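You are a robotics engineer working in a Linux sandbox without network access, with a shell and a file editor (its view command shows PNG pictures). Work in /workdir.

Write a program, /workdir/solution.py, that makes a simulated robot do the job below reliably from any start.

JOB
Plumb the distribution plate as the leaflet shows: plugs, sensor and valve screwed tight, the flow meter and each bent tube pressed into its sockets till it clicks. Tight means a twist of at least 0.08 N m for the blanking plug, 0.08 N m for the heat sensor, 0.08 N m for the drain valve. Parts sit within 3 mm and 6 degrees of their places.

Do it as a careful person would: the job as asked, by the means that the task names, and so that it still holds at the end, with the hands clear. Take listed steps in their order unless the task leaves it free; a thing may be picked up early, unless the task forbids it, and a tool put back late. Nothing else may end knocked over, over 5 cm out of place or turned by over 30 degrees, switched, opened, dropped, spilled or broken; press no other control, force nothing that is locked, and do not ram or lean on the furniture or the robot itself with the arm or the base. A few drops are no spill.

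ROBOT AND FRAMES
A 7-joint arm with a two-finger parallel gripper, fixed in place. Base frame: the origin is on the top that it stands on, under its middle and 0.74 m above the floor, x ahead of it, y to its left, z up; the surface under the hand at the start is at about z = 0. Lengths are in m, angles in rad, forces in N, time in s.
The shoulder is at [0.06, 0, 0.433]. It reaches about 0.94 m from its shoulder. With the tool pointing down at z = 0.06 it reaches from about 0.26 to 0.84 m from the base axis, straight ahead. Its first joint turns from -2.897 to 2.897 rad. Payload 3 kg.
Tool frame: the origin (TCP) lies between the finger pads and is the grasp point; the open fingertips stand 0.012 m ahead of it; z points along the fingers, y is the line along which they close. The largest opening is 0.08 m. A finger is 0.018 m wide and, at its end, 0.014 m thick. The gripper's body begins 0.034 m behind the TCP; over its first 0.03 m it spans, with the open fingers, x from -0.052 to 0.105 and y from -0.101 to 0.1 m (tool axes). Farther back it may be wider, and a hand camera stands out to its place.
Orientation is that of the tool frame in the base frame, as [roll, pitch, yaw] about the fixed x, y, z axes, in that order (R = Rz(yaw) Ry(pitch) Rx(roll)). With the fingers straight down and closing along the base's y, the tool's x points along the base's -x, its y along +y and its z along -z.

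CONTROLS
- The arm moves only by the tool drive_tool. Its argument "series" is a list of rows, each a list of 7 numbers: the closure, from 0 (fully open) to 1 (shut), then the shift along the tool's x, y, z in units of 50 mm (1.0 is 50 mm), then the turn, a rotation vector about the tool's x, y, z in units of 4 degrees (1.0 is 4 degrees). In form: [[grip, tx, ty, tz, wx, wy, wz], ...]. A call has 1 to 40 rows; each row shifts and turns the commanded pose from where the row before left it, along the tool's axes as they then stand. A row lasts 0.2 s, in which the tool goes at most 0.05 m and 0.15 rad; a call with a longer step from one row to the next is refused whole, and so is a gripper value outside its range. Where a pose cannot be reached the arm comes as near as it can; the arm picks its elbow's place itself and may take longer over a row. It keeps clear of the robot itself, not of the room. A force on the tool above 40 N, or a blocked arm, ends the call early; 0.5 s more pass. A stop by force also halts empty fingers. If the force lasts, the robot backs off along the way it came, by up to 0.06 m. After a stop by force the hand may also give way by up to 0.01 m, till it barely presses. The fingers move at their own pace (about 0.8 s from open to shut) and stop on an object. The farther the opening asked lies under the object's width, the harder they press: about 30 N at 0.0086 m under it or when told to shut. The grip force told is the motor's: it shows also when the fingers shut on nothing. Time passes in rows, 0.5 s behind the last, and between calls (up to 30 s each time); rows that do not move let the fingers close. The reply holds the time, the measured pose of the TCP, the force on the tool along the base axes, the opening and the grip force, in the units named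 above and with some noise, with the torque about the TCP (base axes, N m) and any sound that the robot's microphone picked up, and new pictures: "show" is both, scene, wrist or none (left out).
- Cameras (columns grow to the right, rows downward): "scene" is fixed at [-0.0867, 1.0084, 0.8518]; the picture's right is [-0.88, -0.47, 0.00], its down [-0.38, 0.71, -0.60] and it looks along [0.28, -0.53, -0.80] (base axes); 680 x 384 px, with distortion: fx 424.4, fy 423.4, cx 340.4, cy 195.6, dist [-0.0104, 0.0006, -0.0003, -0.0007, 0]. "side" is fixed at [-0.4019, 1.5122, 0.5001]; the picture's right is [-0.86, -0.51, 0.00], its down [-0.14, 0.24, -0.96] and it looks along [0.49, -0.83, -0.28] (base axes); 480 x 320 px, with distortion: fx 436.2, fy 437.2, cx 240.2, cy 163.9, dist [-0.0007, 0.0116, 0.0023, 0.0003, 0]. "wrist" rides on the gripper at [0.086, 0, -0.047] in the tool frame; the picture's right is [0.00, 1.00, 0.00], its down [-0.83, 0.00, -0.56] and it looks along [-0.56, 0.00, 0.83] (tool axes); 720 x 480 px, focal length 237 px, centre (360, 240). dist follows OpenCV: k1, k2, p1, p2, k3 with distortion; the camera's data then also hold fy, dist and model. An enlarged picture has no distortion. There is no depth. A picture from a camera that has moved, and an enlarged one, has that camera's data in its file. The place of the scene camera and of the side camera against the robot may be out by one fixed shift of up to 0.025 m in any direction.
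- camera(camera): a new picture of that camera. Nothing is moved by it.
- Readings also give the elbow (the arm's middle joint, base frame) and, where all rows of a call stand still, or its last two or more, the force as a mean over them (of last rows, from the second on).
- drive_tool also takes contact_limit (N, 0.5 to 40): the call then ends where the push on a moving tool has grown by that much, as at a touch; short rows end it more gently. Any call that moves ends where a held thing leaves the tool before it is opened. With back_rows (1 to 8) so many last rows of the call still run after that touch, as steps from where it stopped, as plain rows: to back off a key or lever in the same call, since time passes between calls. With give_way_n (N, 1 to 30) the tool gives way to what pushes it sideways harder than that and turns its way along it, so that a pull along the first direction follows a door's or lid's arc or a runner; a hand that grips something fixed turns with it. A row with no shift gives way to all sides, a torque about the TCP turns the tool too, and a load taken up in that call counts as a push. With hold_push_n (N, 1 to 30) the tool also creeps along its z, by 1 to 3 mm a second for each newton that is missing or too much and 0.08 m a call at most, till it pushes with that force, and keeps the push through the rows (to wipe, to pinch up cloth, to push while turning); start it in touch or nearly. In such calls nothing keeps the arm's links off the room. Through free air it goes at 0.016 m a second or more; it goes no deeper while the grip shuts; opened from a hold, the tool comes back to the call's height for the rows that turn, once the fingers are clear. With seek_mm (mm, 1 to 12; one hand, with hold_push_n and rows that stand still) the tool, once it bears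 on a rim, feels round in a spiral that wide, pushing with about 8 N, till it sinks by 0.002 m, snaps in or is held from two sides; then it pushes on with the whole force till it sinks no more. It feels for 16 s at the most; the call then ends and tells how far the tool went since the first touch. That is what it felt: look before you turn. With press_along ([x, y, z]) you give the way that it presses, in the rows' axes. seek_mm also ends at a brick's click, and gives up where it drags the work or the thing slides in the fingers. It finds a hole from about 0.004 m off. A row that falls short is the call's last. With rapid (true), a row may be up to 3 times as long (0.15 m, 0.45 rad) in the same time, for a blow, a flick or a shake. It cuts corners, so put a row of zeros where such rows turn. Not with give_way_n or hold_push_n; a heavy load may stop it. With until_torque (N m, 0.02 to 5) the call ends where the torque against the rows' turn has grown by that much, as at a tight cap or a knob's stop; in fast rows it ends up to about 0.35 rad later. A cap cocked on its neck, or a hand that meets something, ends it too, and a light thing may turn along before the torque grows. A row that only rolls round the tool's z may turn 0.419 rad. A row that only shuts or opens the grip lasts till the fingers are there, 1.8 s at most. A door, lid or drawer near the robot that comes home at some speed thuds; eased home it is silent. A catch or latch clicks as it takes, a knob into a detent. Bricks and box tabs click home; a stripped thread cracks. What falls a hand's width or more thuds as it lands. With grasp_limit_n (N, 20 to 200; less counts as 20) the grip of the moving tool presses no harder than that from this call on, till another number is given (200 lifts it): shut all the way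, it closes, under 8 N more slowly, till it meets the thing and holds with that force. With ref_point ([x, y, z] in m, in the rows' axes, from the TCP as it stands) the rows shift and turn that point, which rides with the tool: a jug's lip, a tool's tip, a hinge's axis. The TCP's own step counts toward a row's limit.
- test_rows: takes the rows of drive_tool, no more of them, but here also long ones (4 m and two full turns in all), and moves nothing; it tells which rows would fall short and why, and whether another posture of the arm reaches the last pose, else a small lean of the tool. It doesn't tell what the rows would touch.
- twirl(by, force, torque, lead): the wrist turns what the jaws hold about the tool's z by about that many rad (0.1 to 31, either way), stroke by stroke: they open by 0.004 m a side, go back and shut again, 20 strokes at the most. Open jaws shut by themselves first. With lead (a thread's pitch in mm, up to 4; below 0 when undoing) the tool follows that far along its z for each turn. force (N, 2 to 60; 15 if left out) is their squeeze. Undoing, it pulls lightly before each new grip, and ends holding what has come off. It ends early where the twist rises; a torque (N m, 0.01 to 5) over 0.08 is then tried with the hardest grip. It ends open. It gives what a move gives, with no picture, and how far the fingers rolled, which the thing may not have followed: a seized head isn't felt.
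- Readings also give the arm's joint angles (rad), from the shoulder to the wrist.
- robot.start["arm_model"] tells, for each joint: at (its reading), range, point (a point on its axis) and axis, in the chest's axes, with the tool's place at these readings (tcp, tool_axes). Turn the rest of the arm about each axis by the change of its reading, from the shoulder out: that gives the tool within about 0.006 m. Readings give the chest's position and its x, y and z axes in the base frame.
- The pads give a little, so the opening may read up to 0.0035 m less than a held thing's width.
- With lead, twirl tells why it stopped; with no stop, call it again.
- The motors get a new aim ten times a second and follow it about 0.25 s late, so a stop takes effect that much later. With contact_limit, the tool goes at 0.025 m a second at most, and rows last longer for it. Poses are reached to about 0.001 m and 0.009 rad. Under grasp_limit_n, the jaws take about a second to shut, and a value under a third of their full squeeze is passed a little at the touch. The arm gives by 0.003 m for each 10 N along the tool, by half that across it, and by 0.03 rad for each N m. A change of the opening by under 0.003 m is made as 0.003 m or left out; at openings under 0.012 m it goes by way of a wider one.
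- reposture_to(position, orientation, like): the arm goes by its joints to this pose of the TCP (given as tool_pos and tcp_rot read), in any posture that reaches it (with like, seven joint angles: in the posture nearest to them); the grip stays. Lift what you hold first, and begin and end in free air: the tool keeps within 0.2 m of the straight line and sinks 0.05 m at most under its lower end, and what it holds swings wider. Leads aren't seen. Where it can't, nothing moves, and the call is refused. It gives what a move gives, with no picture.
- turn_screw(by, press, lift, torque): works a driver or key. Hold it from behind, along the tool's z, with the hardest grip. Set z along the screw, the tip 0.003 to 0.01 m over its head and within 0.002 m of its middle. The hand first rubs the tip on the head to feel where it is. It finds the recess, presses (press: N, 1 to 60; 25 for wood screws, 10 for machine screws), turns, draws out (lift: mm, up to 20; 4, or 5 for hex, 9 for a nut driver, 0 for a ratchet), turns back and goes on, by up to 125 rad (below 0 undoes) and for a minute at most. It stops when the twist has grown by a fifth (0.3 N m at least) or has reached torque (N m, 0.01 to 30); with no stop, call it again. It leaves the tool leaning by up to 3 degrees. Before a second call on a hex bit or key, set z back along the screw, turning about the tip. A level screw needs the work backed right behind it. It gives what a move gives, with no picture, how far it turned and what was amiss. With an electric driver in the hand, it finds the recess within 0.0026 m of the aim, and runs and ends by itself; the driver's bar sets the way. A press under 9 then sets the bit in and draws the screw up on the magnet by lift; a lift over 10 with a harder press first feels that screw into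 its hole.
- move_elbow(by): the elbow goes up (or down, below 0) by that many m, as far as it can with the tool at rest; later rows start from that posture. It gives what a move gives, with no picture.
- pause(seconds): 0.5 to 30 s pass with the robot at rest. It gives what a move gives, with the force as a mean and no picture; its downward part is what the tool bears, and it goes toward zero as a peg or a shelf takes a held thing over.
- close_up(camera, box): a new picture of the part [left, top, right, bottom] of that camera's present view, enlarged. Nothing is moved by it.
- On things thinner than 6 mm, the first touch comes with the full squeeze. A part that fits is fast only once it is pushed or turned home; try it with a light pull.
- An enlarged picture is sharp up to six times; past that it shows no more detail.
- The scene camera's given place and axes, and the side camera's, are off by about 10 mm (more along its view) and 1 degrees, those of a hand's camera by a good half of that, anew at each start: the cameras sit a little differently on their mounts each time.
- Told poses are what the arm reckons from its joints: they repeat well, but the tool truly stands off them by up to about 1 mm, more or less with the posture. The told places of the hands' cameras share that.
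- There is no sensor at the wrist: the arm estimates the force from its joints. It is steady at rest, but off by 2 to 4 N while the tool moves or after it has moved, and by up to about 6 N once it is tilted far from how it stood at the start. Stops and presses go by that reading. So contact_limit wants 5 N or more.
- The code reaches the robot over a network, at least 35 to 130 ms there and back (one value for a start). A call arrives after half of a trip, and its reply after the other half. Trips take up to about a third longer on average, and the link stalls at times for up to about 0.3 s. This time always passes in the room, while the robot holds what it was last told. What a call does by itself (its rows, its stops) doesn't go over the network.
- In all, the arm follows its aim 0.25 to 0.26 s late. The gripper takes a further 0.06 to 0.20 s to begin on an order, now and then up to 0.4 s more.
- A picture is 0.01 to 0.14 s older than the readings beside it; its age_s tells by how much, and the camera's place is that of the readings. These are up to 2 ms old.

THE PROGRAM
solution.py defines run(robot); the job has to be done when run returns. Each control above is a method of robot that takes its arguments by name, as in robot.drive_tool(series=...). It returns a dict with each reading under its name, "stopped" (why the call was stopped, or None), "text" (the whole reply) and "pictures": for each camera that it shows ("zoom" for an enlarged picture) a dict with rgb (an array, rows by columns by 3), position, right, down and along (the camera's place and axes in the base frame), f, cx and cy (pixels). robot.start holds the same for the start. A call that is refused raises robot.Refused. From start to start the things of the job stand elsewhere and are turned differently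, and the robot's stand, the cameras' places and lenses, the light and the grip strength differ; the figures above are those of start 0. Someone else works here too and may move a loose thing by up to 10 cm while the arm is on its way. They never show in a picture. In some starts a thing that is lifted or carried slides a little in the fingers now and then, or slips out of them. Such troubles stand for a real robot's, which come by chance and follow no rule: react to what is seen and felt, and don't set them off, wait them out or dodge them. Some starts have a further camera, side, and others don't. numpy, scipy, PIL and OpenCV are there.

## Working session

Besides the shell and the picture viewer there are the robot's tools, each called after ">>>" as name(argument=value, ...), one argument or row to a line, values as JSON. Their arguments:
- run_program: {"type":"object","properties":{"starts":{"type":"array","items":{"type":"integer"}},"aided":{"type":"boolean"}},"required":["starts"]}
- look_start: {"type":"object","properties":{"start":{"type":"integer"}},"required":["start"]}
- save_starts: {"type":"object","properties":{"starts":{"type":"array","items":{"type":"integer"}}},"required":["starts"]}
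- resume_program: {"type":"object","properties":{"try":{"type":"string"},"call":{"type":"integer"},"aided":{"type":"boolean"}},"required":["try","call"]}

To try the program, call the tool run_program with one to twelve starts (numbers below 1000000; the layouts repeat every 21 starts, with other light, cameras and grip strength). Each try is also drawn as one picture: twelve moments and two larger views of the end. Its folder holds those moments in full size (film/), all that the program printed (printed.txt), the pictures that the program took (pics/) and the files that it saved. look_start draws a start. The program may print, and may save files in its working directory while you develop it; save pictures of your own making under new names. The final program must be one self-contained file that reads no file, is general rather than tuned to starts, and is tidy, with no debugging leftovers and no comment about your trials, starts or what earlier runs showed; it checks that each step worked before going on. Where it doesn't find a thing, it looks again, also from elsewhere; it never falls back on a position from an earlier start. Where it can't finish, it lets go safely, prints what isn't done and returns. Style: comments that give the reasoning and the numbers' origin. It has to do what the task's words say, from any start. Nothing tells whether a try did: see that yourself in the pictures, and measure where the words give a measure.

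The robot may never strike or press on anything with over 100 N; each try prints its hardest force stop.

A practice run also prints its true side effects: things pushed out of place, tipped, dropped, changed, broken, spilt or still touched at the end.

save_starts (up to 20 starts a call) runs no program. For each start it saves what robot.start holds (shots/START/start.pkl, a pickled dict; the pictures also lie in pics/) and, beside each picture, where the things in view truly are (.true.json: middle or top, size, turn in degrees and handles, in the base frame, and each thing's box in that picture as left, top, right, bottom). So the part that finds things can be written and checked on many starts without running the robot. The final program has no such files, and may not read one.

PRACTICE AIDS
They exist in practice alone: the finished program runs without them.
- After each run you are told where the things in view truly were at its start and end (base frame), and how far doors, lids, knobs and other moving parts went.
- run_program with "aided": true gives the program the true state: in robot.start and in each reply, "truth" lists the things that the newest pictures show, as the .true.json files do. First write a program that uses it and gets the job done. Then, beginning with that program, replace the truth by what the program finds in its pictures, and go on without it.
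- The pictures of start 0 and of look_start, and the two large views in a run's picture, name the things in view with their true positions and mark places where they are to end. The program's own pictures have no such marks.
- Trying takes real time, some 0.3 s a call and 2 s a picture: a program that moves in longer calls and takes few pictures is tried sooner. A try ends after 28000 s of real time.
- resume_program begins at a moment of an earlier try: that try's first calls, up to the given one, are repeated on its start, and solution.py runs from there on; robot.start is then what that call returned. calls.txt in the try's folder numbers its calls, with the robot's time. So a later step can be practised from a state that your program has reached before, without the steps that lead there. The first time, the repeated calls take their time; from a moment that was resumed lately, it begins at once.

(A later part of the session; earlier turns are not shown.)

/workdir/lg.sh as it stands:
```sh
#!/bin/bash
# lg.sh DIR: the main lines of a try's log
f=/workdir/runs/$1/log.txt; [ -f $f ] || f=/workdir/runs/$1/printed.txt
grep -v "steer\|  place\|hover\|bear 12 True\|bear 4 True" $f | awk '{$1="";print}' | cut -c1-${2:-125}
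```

>>> run_program(
  starts=[44,46,47,48,50,52,53,54,57],
  aided=true,
)

```text
start 44: the program ran to its end; ended at 2013 s after 1033 calls; force stops 0; side effects: none; picture: runs/030_start44/film.png
truly, at the start (base frame, m): blanking plug middle [0.284, 0.101, 0.008], turned 139.0 degrees; blanking plug middle [0.356, 0.04, 0.008], turned -29.0 degrees; blanking plug middle [0.26, -0.219, 0.008], turned 70.0 degrees; heat sensor middle [0.226, -0.042, 0.02], turned 45.0 degrees; drain valve middle [0.198, -0.071, 0.024], turned 45.0 degrees; flow meter middle [0.463, -0.176, 0.014], turned -162.0 degrees; red bent tube middle [0.366, 0.258, 0.025], turned 88.0 degrees; white bent tube middle [0.52, -0.054, 0.026], turned 177.0 degrees; blue bent tube middle [0.665, 0.269, 0.029], turned -135.0 degrees; gold bent tube middle [0.55, 0.275, 0.037], turned 144.0 degrees; green bent tube middle [0.647, 0.086, 0.036], turned -143.0 degrees; orange bent tube middle [0.311, -0.136, 0.051], turned -135.0 degrees; silver bent tube middle [0.767, 0.369, 0.052], turned -11.0 degrees; leaflet middle [0.725, -0.088, 0.133], turned -134.0 degrees
truly, at the end (base frame, m): blanking plug middle [0.548, 0.272, 0.037], turned -147.0 degrees; blanking plug middle [0.442, 0.166, 0.037], turned -36.0 degrees; blanking plug middle [0.477, -0.011, 0.037], turned 64.0 degrees; heat sensor middle [0.477, 0.201, 0.043], turned 58.0 degrees; drain valve middle [0.371, 0.095, 0.048], turned -99.0 degrees; flow meter middle [0.53, 0.042, 0.049], turned 45.0 degrees; red bent tube middle [0.636, 0.148, 0.053], turned 45.0 degrees; white bent tube middle [0.548, 0.166, 0.054], turned -135.0 degrees; blue bent tube middle [0.442, 0.095, 0.053], turned -135.0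 degrees; gold bent tube middle [0.46, 0.076, 0.065], turned -135.0 degrees; green bent tube middle [0.548, 0.164, 0.065], turned -135.0 degrees; orange bent tube middle [0.566, 0.218, 0.075], turned -135.0 degrees; silver bent tube middle [0.496, 0.078, 0.076], turned 45.0 degrees; leaflet middle [0.725, -0.088, 0.133], turned -134.0 degrees
All parts are fitted.

start 46: the program ran to its end; ended at 1899 s after 967 calls; force stops 0; side effects: none; picture: runs/030_start46/film.png
truly, at the start (base frame, m): blanking plug middle [0.406, 0.299, 0.008], turned 88.0 degrees; blanking plug middle [0.085, 0.408, 0.008], turned 18.0 degrees; blanking plug middle [0.443, 0.149, 0.008], turned -84.0 degrees; heat sensor middle [0.458, 0.113, 0.014], turned 0.0 degrees; drain valve middle [0.19, -0.01, 0.024], turned 90.0 degrees; flow meter middle [0.427, 0.374, 0.021], turned 153.0 degrees; red bent tube middle [0.126, 0.297, 0.025], turned -72.0 degrees; white bent tube middle [0.403, 0.23, 0.026], turned -174.0 degrees; blue bent tube middle [0.259, 0.517, 0.028], turned -88.0 degrees; gold bent tube middle [0.272, 0.609, 0.041], turned -27.0 degrees; green bent tube middle [0.28, 0.657, 0.04], turned -18.0 degrees; orange bent tube middle [0.316, 0.024, 0.051], turned -90.0 degrees; silver bent tube middle [0.281, 0.704, 0.052], turned 34.0 degrees
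truly, at the end (base frame, m): blanking plug middle [0.195, 0.33, 0.037], turned 75.0 degrees; blanking plug middle [0.195, 0.48, 0.037], turned 21.0 degrees; blanking plug middle [0.345, 0.23, 0.037], turned 35.0 degrees; heat sensor middle [0.195, 0.38, 0.043], turned 84.0 degrees; drain valve middle [0.195, 0.23, 0.048], turned -21.0 degrees; flow meter middle [0.345, 0.305, 0.049], turned -90.0 degrees; red bent tube middle [0.345, 0.455, 0.053], turned 90.0 degrees; white bent tube middle [0.27, 0.405, 0.054], turned -90.0 degrees; blue bent tube middle [0.245, 0.28, 0.053], turned -90.0 degrees; gold bent tube middle [0.269, 0.281, 0.065], turned 90.0 degrees; green bent tube middle [0.269, 0.406, 0.065], turned 90.0 degrees; orange bent tube middle [0.246, 0.454, 0.075], turned -90.0 degrees; silver bent tube middle [0.294, 0.304, 0.076], turned -90.0 degrees; leaflet middle [0.581, 0.366, 0.133], turned -90.0 degrees
All parts are fitted.

start 47: the program ran to its end; ended at 1813 s after 934 calls; force stops 0; side effects: none; picture: runs/030_start47/film.png
truly, at the start (base frame, m): blanking plug middle [0.31, -0.112, 0.008], turned -145.0 degrees; blanking plug middle [0.074, -0.225, 0.008], turned -176.0 degrees; blanking plug middle [0.251, -0.14, 0.008], turned 165.0 degrees; heat sensor middle [0.376, -0.078, 0.014], turned -29.0 degrees; drain valve middle [0.165, -0.497, 0.019], turned 16.0 degrees; flow meter middle [0.536, -0.42, 0.021], turned 19.0 degrees; red bent tube middle [0.215, -0.482, 0.025], turned 72.0 degrees; white bent tube middle [0.2, -0.3, 0.03], turned -135.0 degrees; blue bent tube middle [0.66, -0.28, 0.029], turned 180.0 degrees; gold bent tube middle [0.709, -0.272, 0.041], turned -117.0 degrees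; green bent tube middle [0.757, -0.281, 0.04], turned -108.0 degrees; orange bent tube middle [0.351, -0.411, 0.034], turned 89.0 degrees; silver bent tube middle [0.804, -0.281, 0.052], turned -56.0 degrees; leaflet middle [0.455, -0.574, 0.133], turned -180.0 degrees
truly, at the end (base frame, m): blanking plug middle [0.58, -0.195, 0.037], turned -29.0 degrees; blanking plug middle [0.33, -0.345, 0.037], turned -122.0 degrees; blanking plug middle [0.43, -0.195, 0.037], turned -85.0 degrees; heat sensor middle [0.48, -0.195, 0.043], turned 46.0 degrees; drain valve middle [0.33, -0.195, 0.048], turned -160.0 degrees; flow meter middle [0.405, -0.345, 0.049], turned -180.0 degrees; red bent tube middle [0.555, -0.345, 0.053], turned 0.0 degrees; white bent tube middle [0.505, -0.27, 0.054], turned -180.0 degrees; blue bent tube middle [0.38, -0.245, 0.053], turned -180.0 degrees; gold bent tube middle [0.381, -0.269, 0.065], turned 0.0 degrees; green bent tube middle [0.506, -0.269, 0.065], turned 0.0 degrees; orange bent tube middle [0.554, -0.246, 0.075], turned -180.0 degrees; silver bent tube middle [0.406, -0.296, 0.076], turned 0.0 degrees; leaflet middle [0.455, -0.574, 0.133], turned -180.0 degrees
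All parts are fitted.

start 48: the program ran to its end; ended at 1874 s after 956 calls; force stops 0; side effects: none; picture: runs/030_start48/film.png
truly, at the start (base frame, m): blanking plug middle [0.232, 0.189, 0.008], turned 73.0 degrees; blanking plug middle [0.346, 0.279, 0.009], turned 179.0 degrees; blanking plug middle [0.409, 0.464, 0.008], turned 42.0 degrees; heat sensor middle [0.465, 0.131, 0.014], turned 106.0 degrees; drain valve middle [0.503, 0.054, 0.019], turned -53.0 degrees; flow meter middle [0.419, 0.309, 0.014], turned 170.0 degrees; red bent tube middle [0.476, 0.194, 0.025], turned 4.0 degrees; white bent tube middle [0.147, 0.321, 0.026], turned 63.0 degrees; blue bent tube middle [0.12, 0.6, 0.025], turned 166.0 degrees; gold bent tube middle [0.272, 0.709, 0.041], turned -27.0 degrees; green bent tube middle [0.28, 0.757, 0.04], turned -18.0 degrees; orange bent tube middle [0.316, 0.124, 0.051], turned -90.0 degrees; silver bent tube middle [0.281, 0.804, 0.052], turned 34.0 degrees; leaflet middle [0.581, 0.509, 0.133], turned -90.0 degrees
truly, at the end (base frame, m): blanking plug middle [0.195, 0.58, 0.037], turned -96.0 degrees; blanking plug middle [0.345, 0.33, 0.037], turned 79.0 degrees; blanking plug middle [0.195, 0.43, 0.037], turned 99.0 degrees; heat sensor middle [0.195, 0.48, 0.043], turned 76.0 degrees; drain valve middle [0.195, 0.33, 0.048], turned -122.0 degrees; flow meter middle [0.345, 0.405, 0.049], turned -89.0 degrees; red bent tube middle [0.345, 0.555, 0.053], turned 90.0 degrees; white bent tube middle [0.27, 0.505, 0.054], turned 90.0 degrees; blue bent tube middle [0.245, 0.38, 0.053], turned -90.0 degrees; gold bent tube middle [0.269, 0.381, 0.065], turned 90.0 degrees; green bent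 tube middle [0.271, 0.504, 0.065], turned -90.0 degrees; orange bent tube middle [0.246, 0.554, 0.075], turned -90.0 degrees; silver bent tube middle [0.294, 0.404, 0.076], turned -90.0 degrees; leaflet middle [0.581, 0.509, 0.133], turned -90.0 degrees
All parts are fitted.

start 50: the program ran to its end; ended at 1841 s after 937 calls; force stops 0; side effects: none; picture: runs/030_start50/film.png
truly, at the start (base frame, m): blanking plug middle [0.323, 0.077, 0.01], turned -158.0 degrees; blanking plug middle [0.392, 0.015, 0.008], turned 172.0 degrees; blanking plug middle [0.363, -0.257, 0.008], turned 29.0 degrees; heat sensor middle [0.248, -0.204, 0.014], turned 100.0 degrees; drain valve middle [0.246, 0.127, 0.019], turned -173.0 degrees; flow meter middle [0.455, -0.189, 0.021], turned -144.0 degrees; red bent tube middle [0.52, -0.058, 0.025], turned 63.0 degrees; white bent tube middle [0.383, 0.201, 0.026], turned -23.0 degrees; blue bent tube middle [0.665, 0.269, 0.029], turned -135.0 degrees; gold bent tube middle [0.694, 0.308, 0.041], turned -72.0 degrees; green bent tube middle [0.734, 0.336, 0.04], turned -63.0 degrees; orange bent tube middle [0.311, -0.136, 0.051], turned -135.0 degrees; silver bent tube middle [0.767, 0.369, 0.052], turned -11.0 degrees
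truly, at the end (base frame, m): blanking plug middle [0.477, -0.011, 0.037], turned -141.0 degrees; blanking plug middle [0.442, 0.166, 0.037], turned -153.0 degrees; blanking plug middle [0.548, 0.272, 0.037], turned 104.0 degrees; heat sensor middle [0.477, 0.201, 0.043], turned 164.0 degrees; drain valve middle [0.371, 0.095, 0.048], turned 131.0 degrees; flow meter middle [0.53, 0.042, 0.049], turned -135.0 degrees; red bent tube middle [0.636, 0.148, 0.053], turned 45.0 degrees; white bent tube middle [0.548, 0.166, 0.054], turned 45.0 degrees; blue bent tube middle [0.442, 0.095, 0.053], turned 45.0 degrees; gold bent tube middle [0.46, 0.079, 0.065], turned 45.0 degrees; green bent tube middle [0.548, 0.168, 0.065], turned 45.0 degrees; orange bent tube middle [0.566, 0.218, 0.075], turned -135.0 degrees; silver bent tube middle [0.494, 0.078, 0.076], turned -135.0 degrees; leaflet middle [0.728, -0.079, 0.133], turned -135.0 degrees
All parts are fitted.

start 52: the program ran to its end; ended at 1279 s after 548 calls; force stops 0; side effects: none; picture: runs/030_start52/film.png
truly, at the start (base frame, m): blanking plug middle [0.527, -0.102, 0.008], turned 154.0 degrees; blanking plug middle [0.235, -0.114, 0.008], turned 98.0 degrees; blanking plug middle [0.382, -0.04, 0.008], turned 25.0 degrees; heat sensor middle [0.13, -0.19, 0.02], turned 0.0 degrees; drain valve middle [0.09, -0.19, 0.024], turned 0.0 degrees; flow meter middle [0.177, -0.446, 0.014], turned 4.0 degrees; red bent tube middle [0.085, -0.403, 0.025], turned -39.0 degrees; white bent tube middle [0.402, -0.414, 0.026], turned -69.0 degrees; blue bent tube middle [0.66, -0.28, 0.029], turned 180.0 degrees; gold bent tube middle [0.579, -0.372, 0.037], turned 180.0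 degrees; green bent tube middle [0.757, -0.281, 0.04], turned -108.0 degrees; orange bent tube middle [0.398, -0.127, 0.029], turned 47.0 degrees; silver bent tube middle [0.804, -0.281, 0.052], turned -56.0 degrees
truly, at the end (base frame, m): blanking plug middle [0.33, -0.345, 0.037], turned -160.0 degrees; blanking plug middle [0.58, -0.195, 0.037], turned 18.0 degrees; blanking plug middle [0.43, -0.195, 0.037], turned 128.0 degrees; heat sensor middle [0.222, -0.261, 0.029], turned 58.0 degrees; drain valve middle [0.33, -0.195, 0.048], turned -93.0 degrees; flow meter middle [0.177, -0.446, 0.014], turned 4.0 degrees; red bent tube middle [0.085, -0.403, 0.025], turned -39.0 degrees; white bent tube middle [0.402, -0.414, 0.026], turned -69.0 degrees; blue bent tube middle [0.66, -0.28, 0.029], turned 180.0 degrees; gold bent tube middle [0.579, -0.372, 0.037], turned 180.0 degrees; green bent tube middle [0.757, -0.281, 0.04], turned -108.0 degrees; orange bent tube middle [0.398, -0.127, 0.029], turned 47.0 degrees; silver bent tube middle [0.804, -0.281, 0.052], turned -56.0 degrees; leaflet middle [0.462, -0.573, 0.133], turned 180.0 degrees
Not done: heat sensor, flow meter, blue tube, white tube, red tube, green tube, gold tube, silver tube, orange tube.

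start 53: the program ran to its end; ended at 1969 s after 967 calls; force stops 0; side effects: none; picture: runs/030_start53/film.png
truly, at the start (base frame, m): blanking plug middle [0.268, 0.008, 0.008], turned -85.0 degrees; blanking plug middle [0.32, 0.017, 0.008], turned -66.0 degrees; blanking plug middle [0.447, -0.106, 0.008], turned 106.0 degrees; heat sensor middle [0.152, -0.221, 0.014], turned 3.0 degrees; drain valve middle [0.378, -0.053, 0.023], turned -54.0 degrees; flow meter middle [0.48, -0.052, 0.021], turned -22.0 degrees; red bent tube middle [0.246, 0.165, 0.025], turned -153.0 degrees; white bent tube middle [0.324, 0.241, 0.026], turned 103.0 degrees; blue bent tube middle [0.595, 0.072, 0.025], turned 145.0 degrees; gold bent tube middle [0.623, 0.308, 0.041], turned -72.0 degrees; green bent tube middle [0.663, 0.336, 0.04], turned -63.0 degrees; orange bent tube middle [0.277, -0.256, 0.024], turned 100.0 degrees; silver bent tube middle [0.697, 0.369, 0.052], turned -11.0 degrees; leaflet middle [0.658, -0.088, 0.133], turned -134.0 degrees
truly, at the end (base frame, m): blanking plug middle [0.407, -0.011, 0.037], turned -26.0 degrees; blanking plug middle [0.477, 0.272, 0.037], turned -91.0 degrees; blanking plug middle [0.371, 0.166, 0.037], turned 123.0 degrees; heat sensor middle [0.407, 0.201, 0.043], turned 26.0 degrees; drain valve middle [0.301, 0.095, 0.048], turned 34.0 degrees; flow meter middle [0.46, 0.042, 0.049], turned 45.0 degrees; red bent tube middle [0.566, 0.148, 0.053], turned 45.0 degrees; white bent tube middle [0.477, 0.166, 0.054], turned -135.0 degrees; blue bent tube middle [0.371, 0.095, 0.053], turned 45.0 degrees; gold bent tube middle [0.389, 0.079, 0.065], turned 45.0 degrees; green bent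 tube middle [0.477, 0.168, 0.065], turned 45.0 degrees; orange bent tube middle [0.495, 0.218, 0.075], turned -135.0 degrees; silver bent tube middle [0.426, 0.078, 0.076], turned 45.0 degrees; leaflet middle [0.658, -0.088, 0.133], turned -134.0 degrees
All parts are fitted.

start 54: the program ran to its end; ended at 1877 s after 946 calls; force stops 0; side effects: none; picture: runs/030_start54/film.png
truly, at the start (base frame, m): blanking plug middle [0.358, 0.224, 0.008], turned 163.0 degrees; blanking plug middle [0.405, -0.229, 0.008], turned 13.0 degrees; blanking plug middle [0.487, -0.086, 0.008], turned 15.0 degrees; heat sensor middle [0.484, -0.26, 0.014], turned -147.0 degrees; drain valve middle [0.264, -0.248, 0.019], turned -169.0 degrees; flow meter middle [0.421, -0.088, 0.022], turned 135.0 degrees; red bent tube middle [0.62, 0.058, 0.025], turned 44.0 degrees; white bent tube middle [0.25, 0.158, 0.026], turned 32.0 degrees; blue bent tube middle [0.535, -0.087, 0.025], turned -46.0 degrees; gold bent tube middle [0.505, 0.297, 0.04], turned -67.0 degrees; green bent tube middle [0.698, 0.301, 0.04], turned -63.0 degrees; orange bent tube middle [0.276, -0.171, 0.051], turned -135.0 degrees; silver bent tube middle [0.732, 0.334, 0.052], turned -11.0 degrees
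truly, at the end (base frame, m): blanking plug middle [0.407, 0.131, 0.037], turned -149.0 degrees; blanking plug middle [0.442, -0.046, 0.037], turned 64.0 degrees; blanking plug middle [0.513, 0.237, 0.037], turned 135.0 degrees; heat sensor middle [0.442, 0.166, 0.043], turned -139.0 degrees; drain valve middle [0.336, 0.06, 0.048], turned 79.0 degrees; flow meter middle [0.495, 0.007, 0.049], turned 45.0 degrees; red bent tube middle [0.601, 0.113, 0.053], turned 45.0 degrees; white bent tube middle [0.513, 0.131, 0.054], turned 45.0 degrees; blue bent tube middle [0.407, 0.06, 0.053], turned -135.0 degrees; gold bent tube middle [0.424, 0.041, 0.065], turned -135.0 degrees; green bent tube middle [0.513, 0.129, 0.065], turned -135.0 degrees; orange bent tube middle [0.53, 0.182, 0.075], turned -135.0 degrees; silver bent tube middle [0.461, 0.042, 0.076], turned 45.0 degrees; leaflet middle [0.714, -0.086, 0.133], turned -136.0 degrees
All parts are fitted.

start 57: the program ran to its end; ended at 2485 s after 1205 calls; force stops 0; side effects: none; picture: runs/030_start57/film.png
truly, at the start (base frame, m): blanking plug middle [0.28, -0.199, 0.01], turned 114.0 degrees; blanking plug middle [0.181, -0.526, 0.008], turned 135.0 degrees; blanking plug middle [0.026, -0.25, 0.008], turned 152.0 degrees; heat sensor middle [0.13, -0.19, 0.02], turned 0.0 degrees; drain valve middle [0.278, -0.234, 0.01], turned -145.0 degrees; flow meter middle [0.121, -0.437, 0.022], turned -102.0 degrees; red bent tube middle [0.332, -0.085, 0.025], turned 105.0 degrees; white bent tube middle [0.488, -0.401, 0.026], turned 147.0 degrees; blue bent tube middle [0.66, -0.28, 0.029], turned 180.0 degrees; gold bent tube middle [0.423, -0.114, 0.037], turned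 117.0 degrees; green bent tube middle [0.757, -0.281, 0.04], turned -108.0 degrees; orange bent tube middle [0.124, -0.316, 0.051], turned -180.0 degrees; silver bent tube middle [0.804, -0.281, 0.052], turned -56.0 degrees; leaflet middle [0.483, -0.569, 0.133], turned -179.0 degrees
truly, at the end (base frame, m): blanking plug middle [0.33, -0.345, 0.037], turned -75.0 degrees; blanking plug middle [0.43, -0.195, 0.037], turned 166.0 degrees; blanking plug middle [0.58, -0.195, 0.037], turned 152.0 degrees; heat sensor middle [0.48, -0.195, 0.043], turned -19.0 degrees; drain valve middle [0.33, -0.195, 0.048], turned -2.0 degrees; flow meter middle [0.405, -0.345, 0.049], turned -180.0 degrees; red bent tube middle [0.555, -0.345, 0.053], turned 0.0 degrees; white bent tube middle [0.505, -0.27, 0.054], turned -180.0 degrees; blue bent tube middle [0.38, -0.245, 0.053], turned -180.0 degrees; gold bent tube middle [0.381, -0.269, 0.065], turned 0.0 degrees; green bent tube middle [0.506, -0.269, 0.065], turned 0.0 degrees; orange bent tube middle [0.554, -0.246, 0.075], turned 180.0 degrees; silver bent tube middle [0.406, -0.296, 0.076], turned 0.0 degrees; leaflet middle [0.483, -0.569, 0.133], turned -179.0 degrees
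All parts are fitted.
```

```bash
cd /workdir; ./lg.sh 030_start52 170 | awk '/SEAT valve/{f=1} f' | head -90
```

```text
 982 SEAT valve -0.1 err [ 0.2 -0.1 -0.8] tilt 0.0/0 call 372
 989 inspect sensor 0.63 [ 129.96 -190.82 19.24] lean 0 err [-0. -0.8 -0.8] tilt 0.2/0
 989 plan sensor 1.55 t7/7 hold [ 0. 0. 22.] False
 995 SHORT 382 2 would fall short: row 1, 2 (row 1: joint 4, 7 at its end (1 is at the shoulder); short by 0.011 m and 0.0 rad; another posture of the arm reaches the las
 995 EXC call 382 a pose is out of reach | take travel cross_over go_by_joints
 1000 inspect sensor 0.65 [ 129.67 -190.7 19.01] lean 0 err [-0.3 -0.7 -1. ] tilt 0.3/0
 1000 plan sensor 1.55 t7/7 hold [ 0. 0. 22.] False
 1006 SHORT 391 2 would fall short: row 1 (row 1: the arm would meet the robot's body; short by 0.032 m and 0.0 rad; another posture of the arm reaches the last pose)
 1006 EXC call 391 a pose is out of reach | take travel cross_over go_by_joints
 1010 inspect sensor 0.64 [ 129.71 -190.24 19.46] lean 0 err [-0.3 -0.2 -0.5] tilt 0.1/0
 1010 plan sensor 1.55 t7/7 hold [ 0. 0. 22.] False
 1025 took call 407 w 10.8 short [-0.19 0. 0.12]
 1028 STOP 410 drive_tool stopped in row 5: the held thing left the tool [ 143. -266.9 139.8] [-1.0, -0.2, 0.6]
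 1030 EXC call 410 the heat sensor is not in the fingers | set_down carry_to check_hold
 1030 search sensor [ 0.14 -0.27 0.11]
 1046 stock ['green', 'red', 'orange', 'blue', 'gold', 'meter', 'white', 'silver'] doubt ['sensor', 'sensor']
 1056 inspect sensor 0.56 [ 222.84 -261.04 28.45] lean 92 err [ 0.8 -0. -0.5] tilt 92.0/90
 1065 inspect sensor 0.53 [ 222.59 -261.14 29.24] lean 92 err [ 0.6 -0.1 0.2] tilt 91.9/90
 1065 plan sensor 3.34 t16/62 hold [ 0. 0. 22.] lean12 False
 1072 SHORT 439 2 would fall short: row 1, 2 (row 1: joint 4, 6 at its end (1 is at the shoulder); short by 0.016 m and 0.0 rad; another posture of the arm reaches the la
 1072 EXC call 439 a pose is out of reach | take travel cross_over go_by_joints
 1080 inspect sensor 0.53 [ 222.57 -261.2 29.12] lean 92 err [ 0.6 -0.2 0.1] tilt 92.0/90
 1080 plan sensor 3.26 t31/47 hold [ 0. 0. 12.] lean12 False
 1087 SHORT 448 3 would fall short: row 1, 2, 3 (row 1: joint 6 at its end (1 is at the shoulder); short by 0.05 m and 0.0 rad; another posture of the arm reaches the las
 1087 EXC call 448 a pose is out of reach | take travel cross_over go_by_joints
 1096 inspect sensor 0.53 [ 222.66 -260.8 28.81] lean 92 err [ 0.7 0.2 -0.2] tilt 91.8/90
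 1096 plan sensor 3.97 t31/47 hold [ 0. 0. 12.] lean12 False
 1103 SHORT 457 3 would fall short: row 1, 2, 3 (row 1: joint 6 at its end (1 is at the shoulder); short by 0.051 m and 0.0 rad; another posture of the arm reaches the la
 1103 EXC call 457 a pose is out of reach | take travel cross_over go_by_joints
 1112 inspect sensor 0.54 [ 222.7 -261.04 29.05] lean 92 err [ 0.7 -0. 0. ] tilt 91.8/90
 1112 plan sensor 4.07 t16/62 hold [ 0. 0. 22.] lean12 False
 1120 SHORT 466 2 would fall short: row 1, 2 (row 1: joint 4, 6 at its end (1 is at the shoulder); short by 0.012 m and 0.0 rad; another posture of the arm reaches the la
 1120 EXC call 466 a pose is out of reach | take travel cross_over go_by_joints
 1128 inspect sensor 0.54 [ 222.83 -261.01 28.85] lean 92 err [ 0.8 -0. -0.2] tilt 91.8/90
 1128 plan sensor 4.67 t31/47 hold [ 0. 0. 12.] lean12 False
 1135 SHORT 475 3 would fall short: row 1, 2, 3 (row 1: joint 6 at its end (1 is at the shoulder); short by 0.05 m and 0.0 rad; another posture of the arm reaches the las
 1135 EXC call 475 a pose is out of reach | take travel cross_over go_by_joints
 1144 inspect sensor 0.53 [ 222.7 -260.92 28.75] lean 92 err [ 0.7 0.1 -0.3] tilt 91.8/90
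 1144 plan sensor 5.37 t31/47 hold [ 0. 0. 12.] lean12 False
 1151 SHORT 484 3 would fall short: row 1, 2, 3 (row 1: joint 6 at its end (1 is at the shoulder); short by 0.05 m and 0.0 rad; another posture of the arm reaches the las
 1151 EXC call 484 a pose is out of reach | take travel cross_over go_by_joints
 1160 inspect sensor 0.53 [ 222.69 -260.92 28.89] lean 92 err [ 0.7 0.1 -0.1] tilt 91.9/90
 1160 plan sensor 6.07 t31/47 hold [ 0. 0. 12.] lean12 False
 1166 SHORT 493 3 would fall short: row 1, 2, 3 (row 1: joint 6 at its end (1 is at the shoulder); short by 0.053 m and 0.0 rad; another posture of the arm reaches the la
 1166 EXC call 493 a pose is out of reach | take travel cross_over go_by_joints
 1175 inspect sensor 0.53 [ 222.48 -261.06 28.87] lean 92 err [ 0.5 -0.1 -0.1] tilt 91.8/90
 1175 plan sensor 6.77 t31/47 hold [ 0. 0. 12.] lean12 False
 1182 SHORT 502 3 would fall short: row 1, 2, 3 (row 1: joint 6 at its end (1 is at the shoulder); short by 0.05 m and 0.0 rad; another posture of the arm reaches the las
 1182 EXC call 502 a pose is out of reach | take travel cross_over go_by_joints
 1191 inspect sensor 0.54 [ 222.77 -261. 28.9 ] lean 92 err [ 0.8 -0. -0.1] tilt 91.9/90
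 1191 plan sensor 7.47 t31/47 hold [ 0. 0. 12.] lean12 False
 1198 SHORT 511 3 would fall short: row 1, 2, 3 (row 1: joint 6 at its end (1 is at the shoulder); short by 0.05 m and 0.0 rad; another posture of the arm reaches the las
 1198 EXC call 511 a pose is out of reach | take travel cross_over go_by_joints
 1207 inspect sensor 0.54 [ 222.71 -260.98 28.88] lean 92 err [ 0.7 0. -0.1] tilt 91.8/90
 1207 plan sensor 8.17 t31/47 hold [ 0. 0. 12.] lean12 False
 1214 SHORT 520 3 would fall short: row 1, 2, 3 (row 1: joint 6 at its end (1 is at the shoulder); short by 0.05 m and 0.0 rad; another posture of the arm reaches the las
 1214 EXC call 520 a pose is out of reach | take travel cross_over go_by_joints
 1223 inspect sensor 0.53 [ 222.89 -260.84 28.71] lean 92 err [ 0.9 0.2 -0.3] tilt 92.1/90
 1223 plan sensor 8.87 t32/47 hold [ 0. 0. 12.] lean12 False
 1229 SHORT 529 3 would fall short: row 1, 2, 3 (row 1: joint 6 at its end (1 is at the shoulder); short by 0.05 m and 0.0 rad; another posture of the arm reaches the las
 1229 EXC call 529 a pose is out of reach | take travel cross_over go_by_joints
 1239 inspect sensor 0.53 [ 222.77 -261.04 29.05] lean 92 err [ 0.8 -0. 0.1] tilt 92.0/90
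 1239 plan sensor 4.67 t18/62 hold [ 0. 0. 22.] lean12 False
 1252 SHORT 538 2 would fall short: row 1, 2 (row 1: joint 4, 6 at its end (1 is at the shoulder); short by 0.045 m and 0.0 rad; another posture of the arm reaches the la
 1252 EXC call 538 a pose is out of reach | take travel cross_over go_by_joints
 1261 inspect sensor 0.54 [ 222.65 -261.06 28.98] lean 92 err [ 0.7 -0.1 -0. ] tilt 91.8/90
 1261 plan sensor 5.38 t18/62 hold [ 0. 0. 22.] lean12 False
 1275 SHORT 547 2 would fall short: row 1, 2 (row 1: joint 4, 6 at its end (1 is at the shoulder); short by 0.043 m and 0.017 rad; another posture of the arm reaches the 
 1275 EXC call 547 a pose is out of reach | take travel cross_over go_by_joints
```

```bash
cd /workdir; for s in 44 46 47 48 50 53 54 57; do echo == $s; ./lg.sh 030_start$s 210 | grep "EXC\|SHORT\|NOWAY\|REFUSED\|SEEK\|CAUGHT\|SOUND\|BOLD\|aside\|False$\|search\|stock\|left the"; done
```

```text
== 44
 23 aside gold 1.00 t0/0 hold [ 0. -0. 62.]
 296 plan plug 1.56 t7/7 hold [ 0. 0. 12.] False
 793 plan valve 2.27 t30/30 hold [ 0. 0. 23.] False
 1067 plan sensor 1.73 t30/29 hold [ 0. 0. 22.] False
 1345 plan meter 1.77 t0/0 hold [ 0. 0. 30.] lean90 False
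 1593 EXC call 705 the white tube does not sit at its place |
 1964 SHORT 991 9 would fall short: row 1, 2, 3, 4, 5, 6, 7, 8, 9 (row 1: joint 4 at its end (1 is at the shoulder); short by 0.083 m and 0.0 rad; another posture of the arm reaches the last pose)
== 46
 0 search table
 45 stock ['green', 'red', 'orange', 'blue', 'gold', 'white', 'silver', 'sensor', 'valve', 'plug', 'plug', 'plug', 'meter'] doubt []
 728 plan valve 5.01 t45/44 hold [ 0. 0. 28.] !orange False
 750 aside orange 1.99 t52/25 hold [11. 22. 84.] lean64
 802 plan valve 1.55 t45/44 hold [ 0. 0. 28.] False
 824 SHORT 323 6 would fall short: row 1 (row 1: the arm would meet the robot's body; short by 0.043 m and 0.0 rad; another posture of the arm reaches the last pose)
 824 SHORT 324 6 would fall short: row 1 (row 1: the arm would meet the robot's body; short by 0.064 m and 0.0 rad; another posture of the arm reaches the last pose)
 824 SHORT 325 6 would fall short: row 1 (row 1: the arm would meet the robot's body; short by 0.083 m and 0.0 rad; another posture of the arm reaches the last pose)
 824 SHORT 326 6 would fall short: row 1 (row 1: the arm would meet the robot's body; short by 0.103 m and 0.0 rad; another posture of the arm reaches the last pose)
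 824 SHORT 327 8 would fall short: row 1, 2 (row 1: the arm would meet the robot's body; short by 0.062 m and 0.0 rad; another posture of the arm reaches the last pose)
 824 SHORT 328 9 would fall short: row 1, 2 (row 1: the arm would meet the robot's body; short by 0.072 m and 0.0 rad; another posture of the arm reaches the last pose)
== 47
 472 aside orange 1.66 t8/2 hold [29. 13. 84.] lean64
 1461 EXC call 662 the red tube did not click |
== 48
 9 plan plug 1.68 t7/7 hold [ 0. 0. 12.] False
 484 plan plug 2.06 t0/0 hold [0. 0. 9.] lean90 False
 526 plan plug 2.61 t47/27 hold [ 0. 0. 12.] lean17 False
 1232 plan meter 1.72 t1/1 hold [ 0. 0. 30.] lean88 False
 1320 SEEK [0.0005, 0.0, -0.0092]
 1466 SEEK [-0.0003, -0.0006, -0.0093]
== 50
 447 plan plug 3.83 t6/21 hold [-1. 0. 9.] lean66 rough False
 497 plan plug 2.90 t14/51 hold [ 0. 0. 12.] lean18 False
 778 STOP 299 drive_tool stopped in row 17: the held thing left the tool [335.4 122.3 84.3] [-0.5, 2.6, 1.0]
 782 EXC call 299 the drain valve is not in the fingers | lower_in carry_to check_hold
 782 search valve [0.34 0.12 0.05]
 796 stock ['green', 'red', 'orange', 'blue', 'gold', 'meter', 'white', 'silver', 'sensor', 'valve'] doubt []
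 1792 SHORT 894 9 would fall short: row 1, 2, 3, 4, 5, 6, 7, 8, 9 (row 1: joint 4 at its end (1 is at the shoulder); short by 0.083 m and 0.0 rad; another posture of the arm reaches the last pose)
== 53
 238 plan plug 1.76 t7/7 hold [ 0. 0. 12.] False
 293 EXC call 120 the blanking plug has been moved | take last_look
 300 EXC call 127 the blanking plug is not where it was | first_move locate
 300 search plug [0.28 0.38 0. ]
 320 stock ['green', 'red', 'orange', 'blue', 'gold', 'meter', 'white', 'silver', 'sensor', 'valve', 'plug', 'plug'] doubt []
 1464 SHORT 627 11 would fall short: row 1 (row 1: joint 4 at its end (1 is at the shoulder); short by 0.006 m and 0.0 rad; another posture of the arm reaches the last pose)
 1772 NOWAY 853 [ 0.33 -0.86 0.19 -0. -0. 0.88] [ 0.29 -1.12 0.07 0.46 -0.52 3.3 ] [-0.87 -0.04 0.01 2.94 0. 0.24 -0.88]
 1776 NOWAY 854 [ 0.45 -0.87 0.38 0. -0. 0.79] [ 0.29 -1.12 0.07 0.46 -0.52 3.3 ] [-0.85 -0.23 -0.02 2.47 -0. 0.9 -0.79]
 1779 NOWAY 855 [ 0.45 -1.12 0.38 -0. 0. 0.78] [ 0.29 -1.12 0.07 0.46 -0.52 3.3 ] [-1.1 -0.23 -0.02 2.46 -0.01 0.91 -0.78]
 1779 EXC call 855 there is no clear way to a pose | take travel
 1807 SHORT 864 3 would fall short: row 1, 2, 3 (row 1: joint 6 at its end (1 is at the shoulder); short by 0.047 m and 0.0 rad; another posture of the arm reaches the last pose)
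 1807 EXC call 864 a pose is out of reach | take travel cross_over go_by_joints
 1832 SHORT 873 3 would fall short: row 1, 2, 3 (row 1: joint 6 at its end (1 is at the shoulder); short by 0.049 m and 0.0 rad; another posture of the arm reaches the last pose)
 1832 EXC call 873 a pose is out of reach | take travel cross_over go_by_joints
 1923 EXC call 936 the orange tube did not click |
== 54
 760 SHORT 262 13 would fall short: row 12 (row 12: the arm would meet the robot's body; short by 0.017 m and 0.0 rad; another posture of the arm reaches the last pose)
 988 SHORT 334 6 would fall short: row 4, 5, 6 (row 4: joint 5, 6 at its end (1 is at the shoulder); short by 0.01 m and 0.332 rad; another posture of the arm reaches the last pose)
 988 SHORT 335 6 would fall short: row 4, 5, 6 (row 4: joint 5, 6 at its end (1 is at the shoulder); short by 0.011 m and 0.384 rad; another posture of the arm reaches the last pose)
 988 SHORT 336 7 would fall short: row 4, 5, 6, 7 (row 4: joint 5, 6 at its end (1 is at the shoulder); short by 0.005 m and 0.122 rad; another posture of the arm reaches the last pose)
 988 SHORT 337 8 would fall short: row 4, 5, 6, 7, 8 (row 4: joint 5, 6 at its end (1 is at the shoulder); short by 0.009 m and 0.332 rad; another posture of the arm reaches the last pose)
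 988 SHORT 338 8 would fall short: row 3, 4, 5, 6, 7, 8 (row 3: joint 5, 6 at its end (1 is at the shoulder); short by 0.003 m and 0.07 rad; another posture of the arm reaches the last pose)
 988 SHORT 339 8 would fall short: row 3, 4, 5, 6, 7, 8 (row 3: joint 5, 6 at its end (1 is at the shoulder); short by 0.007 m and 0.227 rad; another posture of the arm reaches the last pose)
 988 SHORT 340 8 would fall short: row 3, 4, 5, 6, 7, 8 (row 3: joint 5, 6 at its end (1 is at the shoulder); short by 0.011 m and 0.384 rad; another posture of the arm reaches the last pose)
 988 SHORT 341 8 would fall short: row 2, 3, 4, 5, 6, 7, 8 (row 2: joint 5, 6 at its end (1 is at the shoulder); short by 0.006 m and 0.192 rad; another posture of the arm reaches the last pose)
 988 SHORT 342 9 would fall short: row 2, 3, 4, 5, 6, 7, 8, 9 (row 2: joint 5, 6 at its end (1 is at the shoulder); short by 0.01 m and 0.0 rad; another posture of the arm reaches the last pose)
 988 SHORT 343 10 would fall short: row 2, 3, 4, 5, 6, 7, 8, 9, 10 (row 2: joint 5, 6 at its end (1 is at the shoulder); short by 0.031 m and 0.0 rad; another posture of the arm reaches the last pose)
 988 SHORT 344 10 would fall short: row 2, 3, 4, 5, 6, 7, 8, 9, 10 (row 2: joint 5, 6 at its end (1 is at the shoulder); short by 0.051 m and 0.0 rad; another posture of the arm reaches the last pose)
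 988 SHORT 345 10 would fall short: row 2, 3, 4, 5, 6, 7, 8, 9, 10 (row 2: joint 5, 6 at its end (1 is at the shoulder); short by 0.07 m and 0.0 rad; another posture of the arm reaches the last pose)
 988 SHORT 346 10 would fall short: row 2, 3, 4, 5, 6, 7, 8, 9, 10 (row 2: joint 5, 6 at its end (1 is at the shoulder); short by 0.09 m and 0.0 rad; another posture of the arm reaches the last pose)
 988 SHORT 347 10 would fall short: row 2, 3, 4, 5, 6, 7, 8, 9, 10 (row 2: joint 5, 6 at its end (1 is at the shoulder); short by 0.11 m and 0.0 rad; another posture of the arm reaches the last pose)
 988 SHORT 348 11 would fall short: row 2, 3, 4, 5, 6, 7, 8, 9, 10, 11 (row 2: joint 5, 6 at its end (1 is at the shoulder); short by 0.044 m and 0.0 rad; another posture of the arm reaches the last pose)
 988 SHORT 349 12 would fall short: row 2, 3, 4, 5, 6, 7, 8, 9, 10, 11, 12 (row 2: joint 5, 6 at its end (1 is at the shoulder); short by 0.059 m and 0.0 rad; another posture of the arm reaches the last pose)
 988 SHORT 350 12 would fall short: row 2, 3, 4, 5, 6, 7, 8, 9, 10, 11, 12 (row 2: joint 5, 6 at its end (1 is at the shoulder); short by 0.071 m and 0.0 rad; another posture of the arm reaches the last pose)
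 988 SHORT 351 12 would fall short: row 2, 3, 4, 5, 6, 7, 8, 9, 10, 11, 12 (row 2: joint 5, 6 at its end (1 is at the shoulder); short by 0.084 m and 0.017 rad; another posture of the arm reaches the last pose)
 988 SHORT 352 12 would fall short: row 2, 3, 4, 5, 6, 7, 8, 9, 10, 11, 12 (row 2: joint 5, 6 at its end (1 is at the shoulder); short by 0.098 m and 0.0 rad; another posture of the arm reaches the last pose)
 988 NOWAY 352 [ 0.47 -0.5 0.16 -0.19 -0.25 -0.68] [ 0.5 -0.55 0.07 0. 0. 0.86] [-0.22 0.56 -0.07 2.1 2.52 -0.35 -1.67]
 988 SHORT 353 4 would fall short: row 2, 3, 4 (row 2: joint 5, 6 at its end (1 is at the shoulder); short by 0.028 m and 0.175 rad; another posture of the arm reaches the last pose)
 988 SHORT 354 5 would fall short: row 3, 4, 5 (row 3: joint 5, 6 at its end (1 is at the shoulder); short by 0.033 m and 0.227 rad; another posture of the arm reaches the last pose)
 988 SHORT 355 5 would fall short: row 3, 4, 5 (row 3: joint 5, 6 at its end (1 is at the shoulder); short by 0.037 m and 0.297 rad; another posture of the arm reaches the last pose)
 988 SHORT 356 5 would fall short: row 3, 4, 5 (row 3: joint 5, 6 at its end (1 is at the shoulder); short by 0.041 m and 0.367 rad; another posture of the arm reaches the last pose)
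 988 SHORT 357 5 would fall short: row 2, 3, 4, 5 (row 2: joint 5, 6 at its end (1 is at the shoulder); short by 0.007 m and 0.07 rad; another posture of the arm reaches the last pose)
 988 SHORT 358 5 would fall short: row 2, 3, 4, 5 (row 2: joint 5, 6 at its end (1 is at the shoulder); short by 0.015 m and 0.175 rad; another posture of the arm reaches the last pose)
 988 SHORT 359 5 would fall short: row 2, 3, 4, 5 (row 2: joint 5, 6 at its end (1 is at the shoulder); short by 0.022 m and 0.297 rad; another posture of the arm reaches the last pose)
 988 SHORT 360 6 would fall short: row 2, 3, 4, 5, 6 (row 2: joint 5, 6 at its end (1 is at the shoulder); short by 0.013 m and 0.0 rad; another posture of the arm reaches the last pose)
 988 SHORT 361 6 would fall short: row 2, 3, 4, 5, 6 (row 2: joint 5, 6 at its end (1 is at the shoulder); short by 0.032 m and 0.017 rad; another posture of the arm reaches the last pose)
 988 SHORT 362 6 would fall short: row 2, 3, 4, 5, 6 (row 2: joint 5, 6 at its end (1 is at the shoulder); short by 0.053 m and 0.0 rad; another posture of the arm reaches the last pose)
 988 SHORT 363 6 would fall short: row 2, 3, 4, 5, 6 (row 2: joint 5, 6 at its end (1 is at the shoulder); short by 0.073 m and 0.0 rad; another posture of the arm reaches the last pose)
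 988 SHORT 364 6 would fall short: row 2, 3, 4, 5, 6 (row 2: joint 5, 6 at its end (1 is at the shoulder); short by 0.093 m and 0.0 rad; another posture of the arm reaches the last pose)
 988 SHORT 365 7 would fall short: row 2, 3, 4, 5, 6, 7 (row 2: joint 5, 6 at its end (1 is at the shoulder); short by 0.112 m and 0.017 rad; another posture of the arm reaches the last pose)
 988 SHORT 366 8 would fall short: row 2, 3, 4, 5, 6, 7, 8 (row 2: joint 5, 6 at its end (1 is at the shoulder); short by 0.045 m and 0.017 rad; another posture of the arm reaches the last pose)
 988 SHORT 367 8 would fall short: row 2, 3, 4, 5, 6, 7, 8 (row 2: joint 5, 6 at its end (1 is at the shoulder); short by 0.06 m and 0.0 rad; another posture of the arm reaches the last pose)
 988 SHORT 368 8 would fall short: row 2, 3, 4, 5, 6, 7, 8 (row 2: joint 5, 6 at its end (1 is at the shoulder); short by 0.073 m and 0.0 rad; another posture of the arm reaches the last pose)
 988 SHORT 369 8 would fall short: row 2, 3, 4, 5, 6, 7, 8 (row 2: joint 5, 6 at its end (1 is at the shoulder); short by 0.085 m and 0.017 rad; another posture of the arm reaches the last pose)
 988 SHORT 370 8 would fall short: row 2, 3, 4, 5, 6, 7, 8 (row 2: joint 5, 6 at its end (1 is at the shoulder); short by 0.097 m and 0.017 rad; another posture of the arm reaches the last pose)
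 988 NOWAY 370 [ 0.47 -0.5 0.16 -0.19 -0.25 -0.68] [ 0.45 -0.5 0.38 0. 0. 0.79] [-0.22 0.56 -0.07 2.1 2.52 -0.35 -1.67]
 988 SHORT 371 4 would fall short: row 2, 3, 4 (row 2: joint 5, 6 at its end (1 is at the shoulder); short by 0.028 m and 0.175 rad; another posture of the arm reaches the last pose)
 988 SHORT 372 5 would fall short: row 3, 4, 5 (row 3: joint 5, 6 at its end (1 is at the shoulder); short by 0.033 m and 0.227 rad; another posture of the arm reaches the last pose)
 988 SHORT 373 5 would fall short: row 3, 4, 5 (row 3: joint 5, 6 at its end (1 is at the shoulder); short by 0.038 m and 0.297 rad; another posture of the arm reaches the last pose)
 988 SHORT 374 5 would fall short: row 3, 4, 5 (row 3: joint 5, 6 at its end (1 is at the shoulder); short by 0.041 m and 0.367 rad; another posture of the arm reaches the last pose)
 988 SHORT 375 5 would fall short: row 2, 3, 4, 5 (row 2: joint 5, 6 at its end (1 is at the shoulder); short by 0.007 m and 0.07 rad; another posture of the arm reaches the last pose)
 988 SHORT 376 5 would fall short: row 2, 3, 4, 5 (row 2: joint 5, 6 at its end (1 is at the shoulder); short by 0.015 m and 0.175 rad; another posture of the arm reaches the last pose)
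 988 SHORT 377 5 would fall short: row 2, 3, 4, 5 (row 2: joint 5, 6 at its end (1 is at the shoulder); short by 0.023 m and 0.297 rad; another posture of the arm reaches the last pose)
 988 SHORT 378 6 would fall short: row 2, 3, 4, 5, 6 (row 2: joint 5, 6 at its end (1 is at the shoulder); short by 0.013 m and 0.0 rad; another posture of the arm reaches the last pose)
 988 SHORT 379 6 would fall short: row 2, 3, 4, 5, 6 (row 2: joint 5, 6 at its end (1 is at the shoulder); short by 0.032 m and 0.017 rad; another posture of the arm reaches the last pose)
 988 SHORT 380 6 would fall short: row 2, 3, 4, 5, 6 (row 2: joint 5, 6 at its end (1 is at the shoulder); short by 0.053 m and 0.0 rad; another posture of the arm reaches the last pose)
 988 SHORT 381 6 would fall short: row 2, 3, 4, 5, 6 (row 2: joint 5, 6 at its end (1 is at the shoulder); short by 0.073 m and 0.0 rad; another posture of the arm reaches the last pose)
 988 SHORT 382 6 would fall short: row 2, 3, 4, 5, 6 (row 2: joint 5, 6 at its end (1 is at the shoulder); short by 0.093 m and 0.0 rad; another posture of the arm reaches the last pose)
 988 SHORT 383 7 would fall short: row 2, 3, 4, 5, 6, 7 (row 2: joint 5, 6 at its end (1 is at the shoulder); short by 0.112 m and 0.017 rad; another posture of the arm reaches the last pose)
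 988 SHORT 384 8 would fall short: row 2, 3, 4, 5, 6, 7, 8 (row 2: joint 5, 6 at its end (1 is at the shoulder); short by 0.045 m and 0.017 rad; another posture of the arm reaches the last pose)
 988 SHORT 385 8 would fall short: row 2, 3, 4, 5, 6, 7, 8 (row 2: joint 5, 6 at its end (1 is at the shoulder); short by 0.06 m and 0.0 rad; another posture of the arm reaches the last pose)
 988 SHORT 386 8 would fall short: row 2, 3, 4, 5, 6, 7, 8 (row 2: joint 5, 6 at its end (1 is at the shoulder); short by 0.073 m and 0.0 rad; another posture of the arm reaches the last pose)
 988 SHORT 387 8 would fall short: row 2, 3, 4, 5, 6, 7, 8 (row 2: joint 5, 6 at its end (1 is at the shoulder); short by 0.085 m and 0.017 rad; another posture of the arm reaches the last pose)
 988 SHORT 388 8 would fall short: row 2, 3, 4, 5, 6, 7, 8 (row 2: joint 5, 6 at its end (1 is at the shoulder); short by 0.097 m and 0.017 rad; another posture of the arm reaches the last pose)
 988 NOWAY 388 [ 0.47 -0.5 0.16 -0.19 -0.25 -0.68] [ 0.45 -0.55 0.38 0. 0. 0.79] [-0.22 0.56 -0.07 2.1 2.52 -0.35 -1.67]
 988 EXC call 388 there is no clear way to a pose | take travel
 1536 SEEK [-0.0007, -0.0012, 0.0006]
== 57
 0 search table
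 42 stock ['green', 'red', 'orange', 'blue', 'gold', 'meter', 'white', 'silver', 'sensor', 'plug', 'plug', 'plug'] doubt ['valve', 'valve']
 579 aside valve None
 579 plan plug 1.84 t12/29 hold [ 0. 0. 12.] BOLD False
 872 plan valve 2.92 t19/63 hold [ 0. 0. 28.] lean6 BOLD False
 895 SHORT 333 2 would fall short: row 1, 2 (row 1: joint 4, 6 at its end (1 is at the shoulder); short by 0.043 m and 0.0 rad; another posture of the arm reaches the last pose)
 895 EXC call 333 a pose is out of reach | take travel cross_over go_by_joints
 906 plan valve 3.76 t15/62 hold [ 0. 0. 28.] lean12 BOLD False
 933 SHORT 342 2 would fall short: row 1, 2 (row 1: joint 4, 6 at its end (1 is at the shoulder); short by 0.015 m and 0.0 rad; another posture of the arm reaches the last pose)
 933 EXC call 342 a pose is out of reach | take travel cross_over go_by_joints
 944 plan valve 4.42 t14/62 hold [ 0. 0. 28.] lean12 BOLD False
 971 SHORT 351 2 would fall short: row 1, 2 (row 1: joint 4, 6 at its end (1 is at the shoulder); short by 0.009 m and 0.0 rad; another posture of the arm reaches the last pose)
 971 EXC call 351 a pose is out of reach | take travel cross_over go_by_joints
 982 plan valve 5.13 t14/62 hold [ 0. 0. 28.] lean12 BOLD False
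 1008 SHORT 360 2 would fall short: row 1, 2 (row 1: joint 4, 6 at its end (1 is at the shoulder); short by 0.009 m and 0.0 rad; another posture of the arm reaches the last pose)
 1008 EXC call 360 a pose is out of reach | take travel cross_over go_by_joints
 1019 plan valve 5.70 t19/63 hold [ 0. 0. 28.] lean6 BOLD False
 1045 SHORT 369 2 would fall short: row 1, 2 (row 1: joint 4, 6 at its end (1 is at the shoulder); short by 0.044 m and 0.0 rad; another posture of the arm reaches the last pose)
 1045 EXC call 369 a pose is out of reach | take travel cross_over go_by_joints
 1056 plan valve 6.54 t14/62 hold [ 0. 0. 28.] lean12 BOLD False
 1081 SHORT 378 2 would fall short: row 1, 2 (row 1: joint 4, 6 at its end (1 is at the shoulder); short by 0.005 m and 0.0 rad; another posture of the arm reaches the last pose)
 1081 EXC call 378 a pose is out of reach | take travel cross_over go_by_joints
 1092 plan valve 7.24 t14/62 hold [ 0. 0. 28.] lean12 BOLD False
 1117 SHORT 387 2 would fall short: row 1, 2 (row 1: joint 4, 6 at its end (1 is at the shoulder); short by 0.006 m and 0.0 rad; another posture of the arm reaches the last pose)
 1117 EXC call 387 a pose is out of reach | take travel cross_over go_by_joints
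 1128 plan valve 7.93 t14/62 hold [ 0. 0. 28.] lean12 BOLD False
 1154 SHORT 396 2 would fall short: row 1, 2 (row 1: joint 4, 6 at its end (1 is at the shoulder); short by 0.007 m and 0.0 rad; another posture of the arm reaches the last pose)
 1154 EXC call 396 a pose is out of reach | take travel cross_over go_by_joints
 1165 plan valve 8.65 t14/62 hold [ 0. 0. 28.] lean12 BOLD False
 1189 SHORT 405 2 would fall short: row 1, 2 (row 1: joint 4, 6 at its end (1 is at the shoulder); short by 0.01 m and 0.0 rad; another posture of the arm reaches the last pose)
 1189 EXC call 405 a pose is out of reach | take travel cross_over go_by_joints
 1200 plan valve 2.48 t4/4 hold [ 0. 0. 28.] lean89 BOLD False
 1254 plan valve 2.11 t53/35 hold [ 0. 0. 28.] False
 1519 plan sensor 1.55 t7/7 hold [ 0. 0. 22.] False
 1525 SHORT 543 2 would fall short: row 1, 2 (row 1: joint 4, 7 at its end (1 is at the shoulder); short by 0.028 m and 0.0 rad; another posture of the arm reaches the last pose)
 1525 EXC call 543 a pose is out of reach | take travel cross_over go_by_joints
 1530 plan sensor 1.55 t7/7 hold [ 0. 0. 22.] False
 1536 SHORT 552 2 would fall short: row 1 (row 1: joint 4, 7 at its end (1 is at the shoulder); short by 0.014 m and 0.0 rad; another posture of the arm reaches the last pose)
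 1536 EXC call 552 a pose is out of reach | take travel cross_over go_by_joints
 1541 plan sensor 1.77 t22/22 hold [ 0. 0. 22.] False
 1564 EXC call 571 the fingers did not close squarely on the heat sensor | take
 1573 plan sensor 1.61 t22/22 hold [ 0. 0. 22.] False
 1589 SHORT 590 9 would fall short: row 1 (row 1: joint 4 at its end (1 is at the shoulder); short by 0.015 m and 0.0 rad; another posture of the arm reaches the last pose)
 2031 EXC call 849 the white tube does not sit at its place |
 2074 EXC call 885 the white tube does not sit at its place |
```

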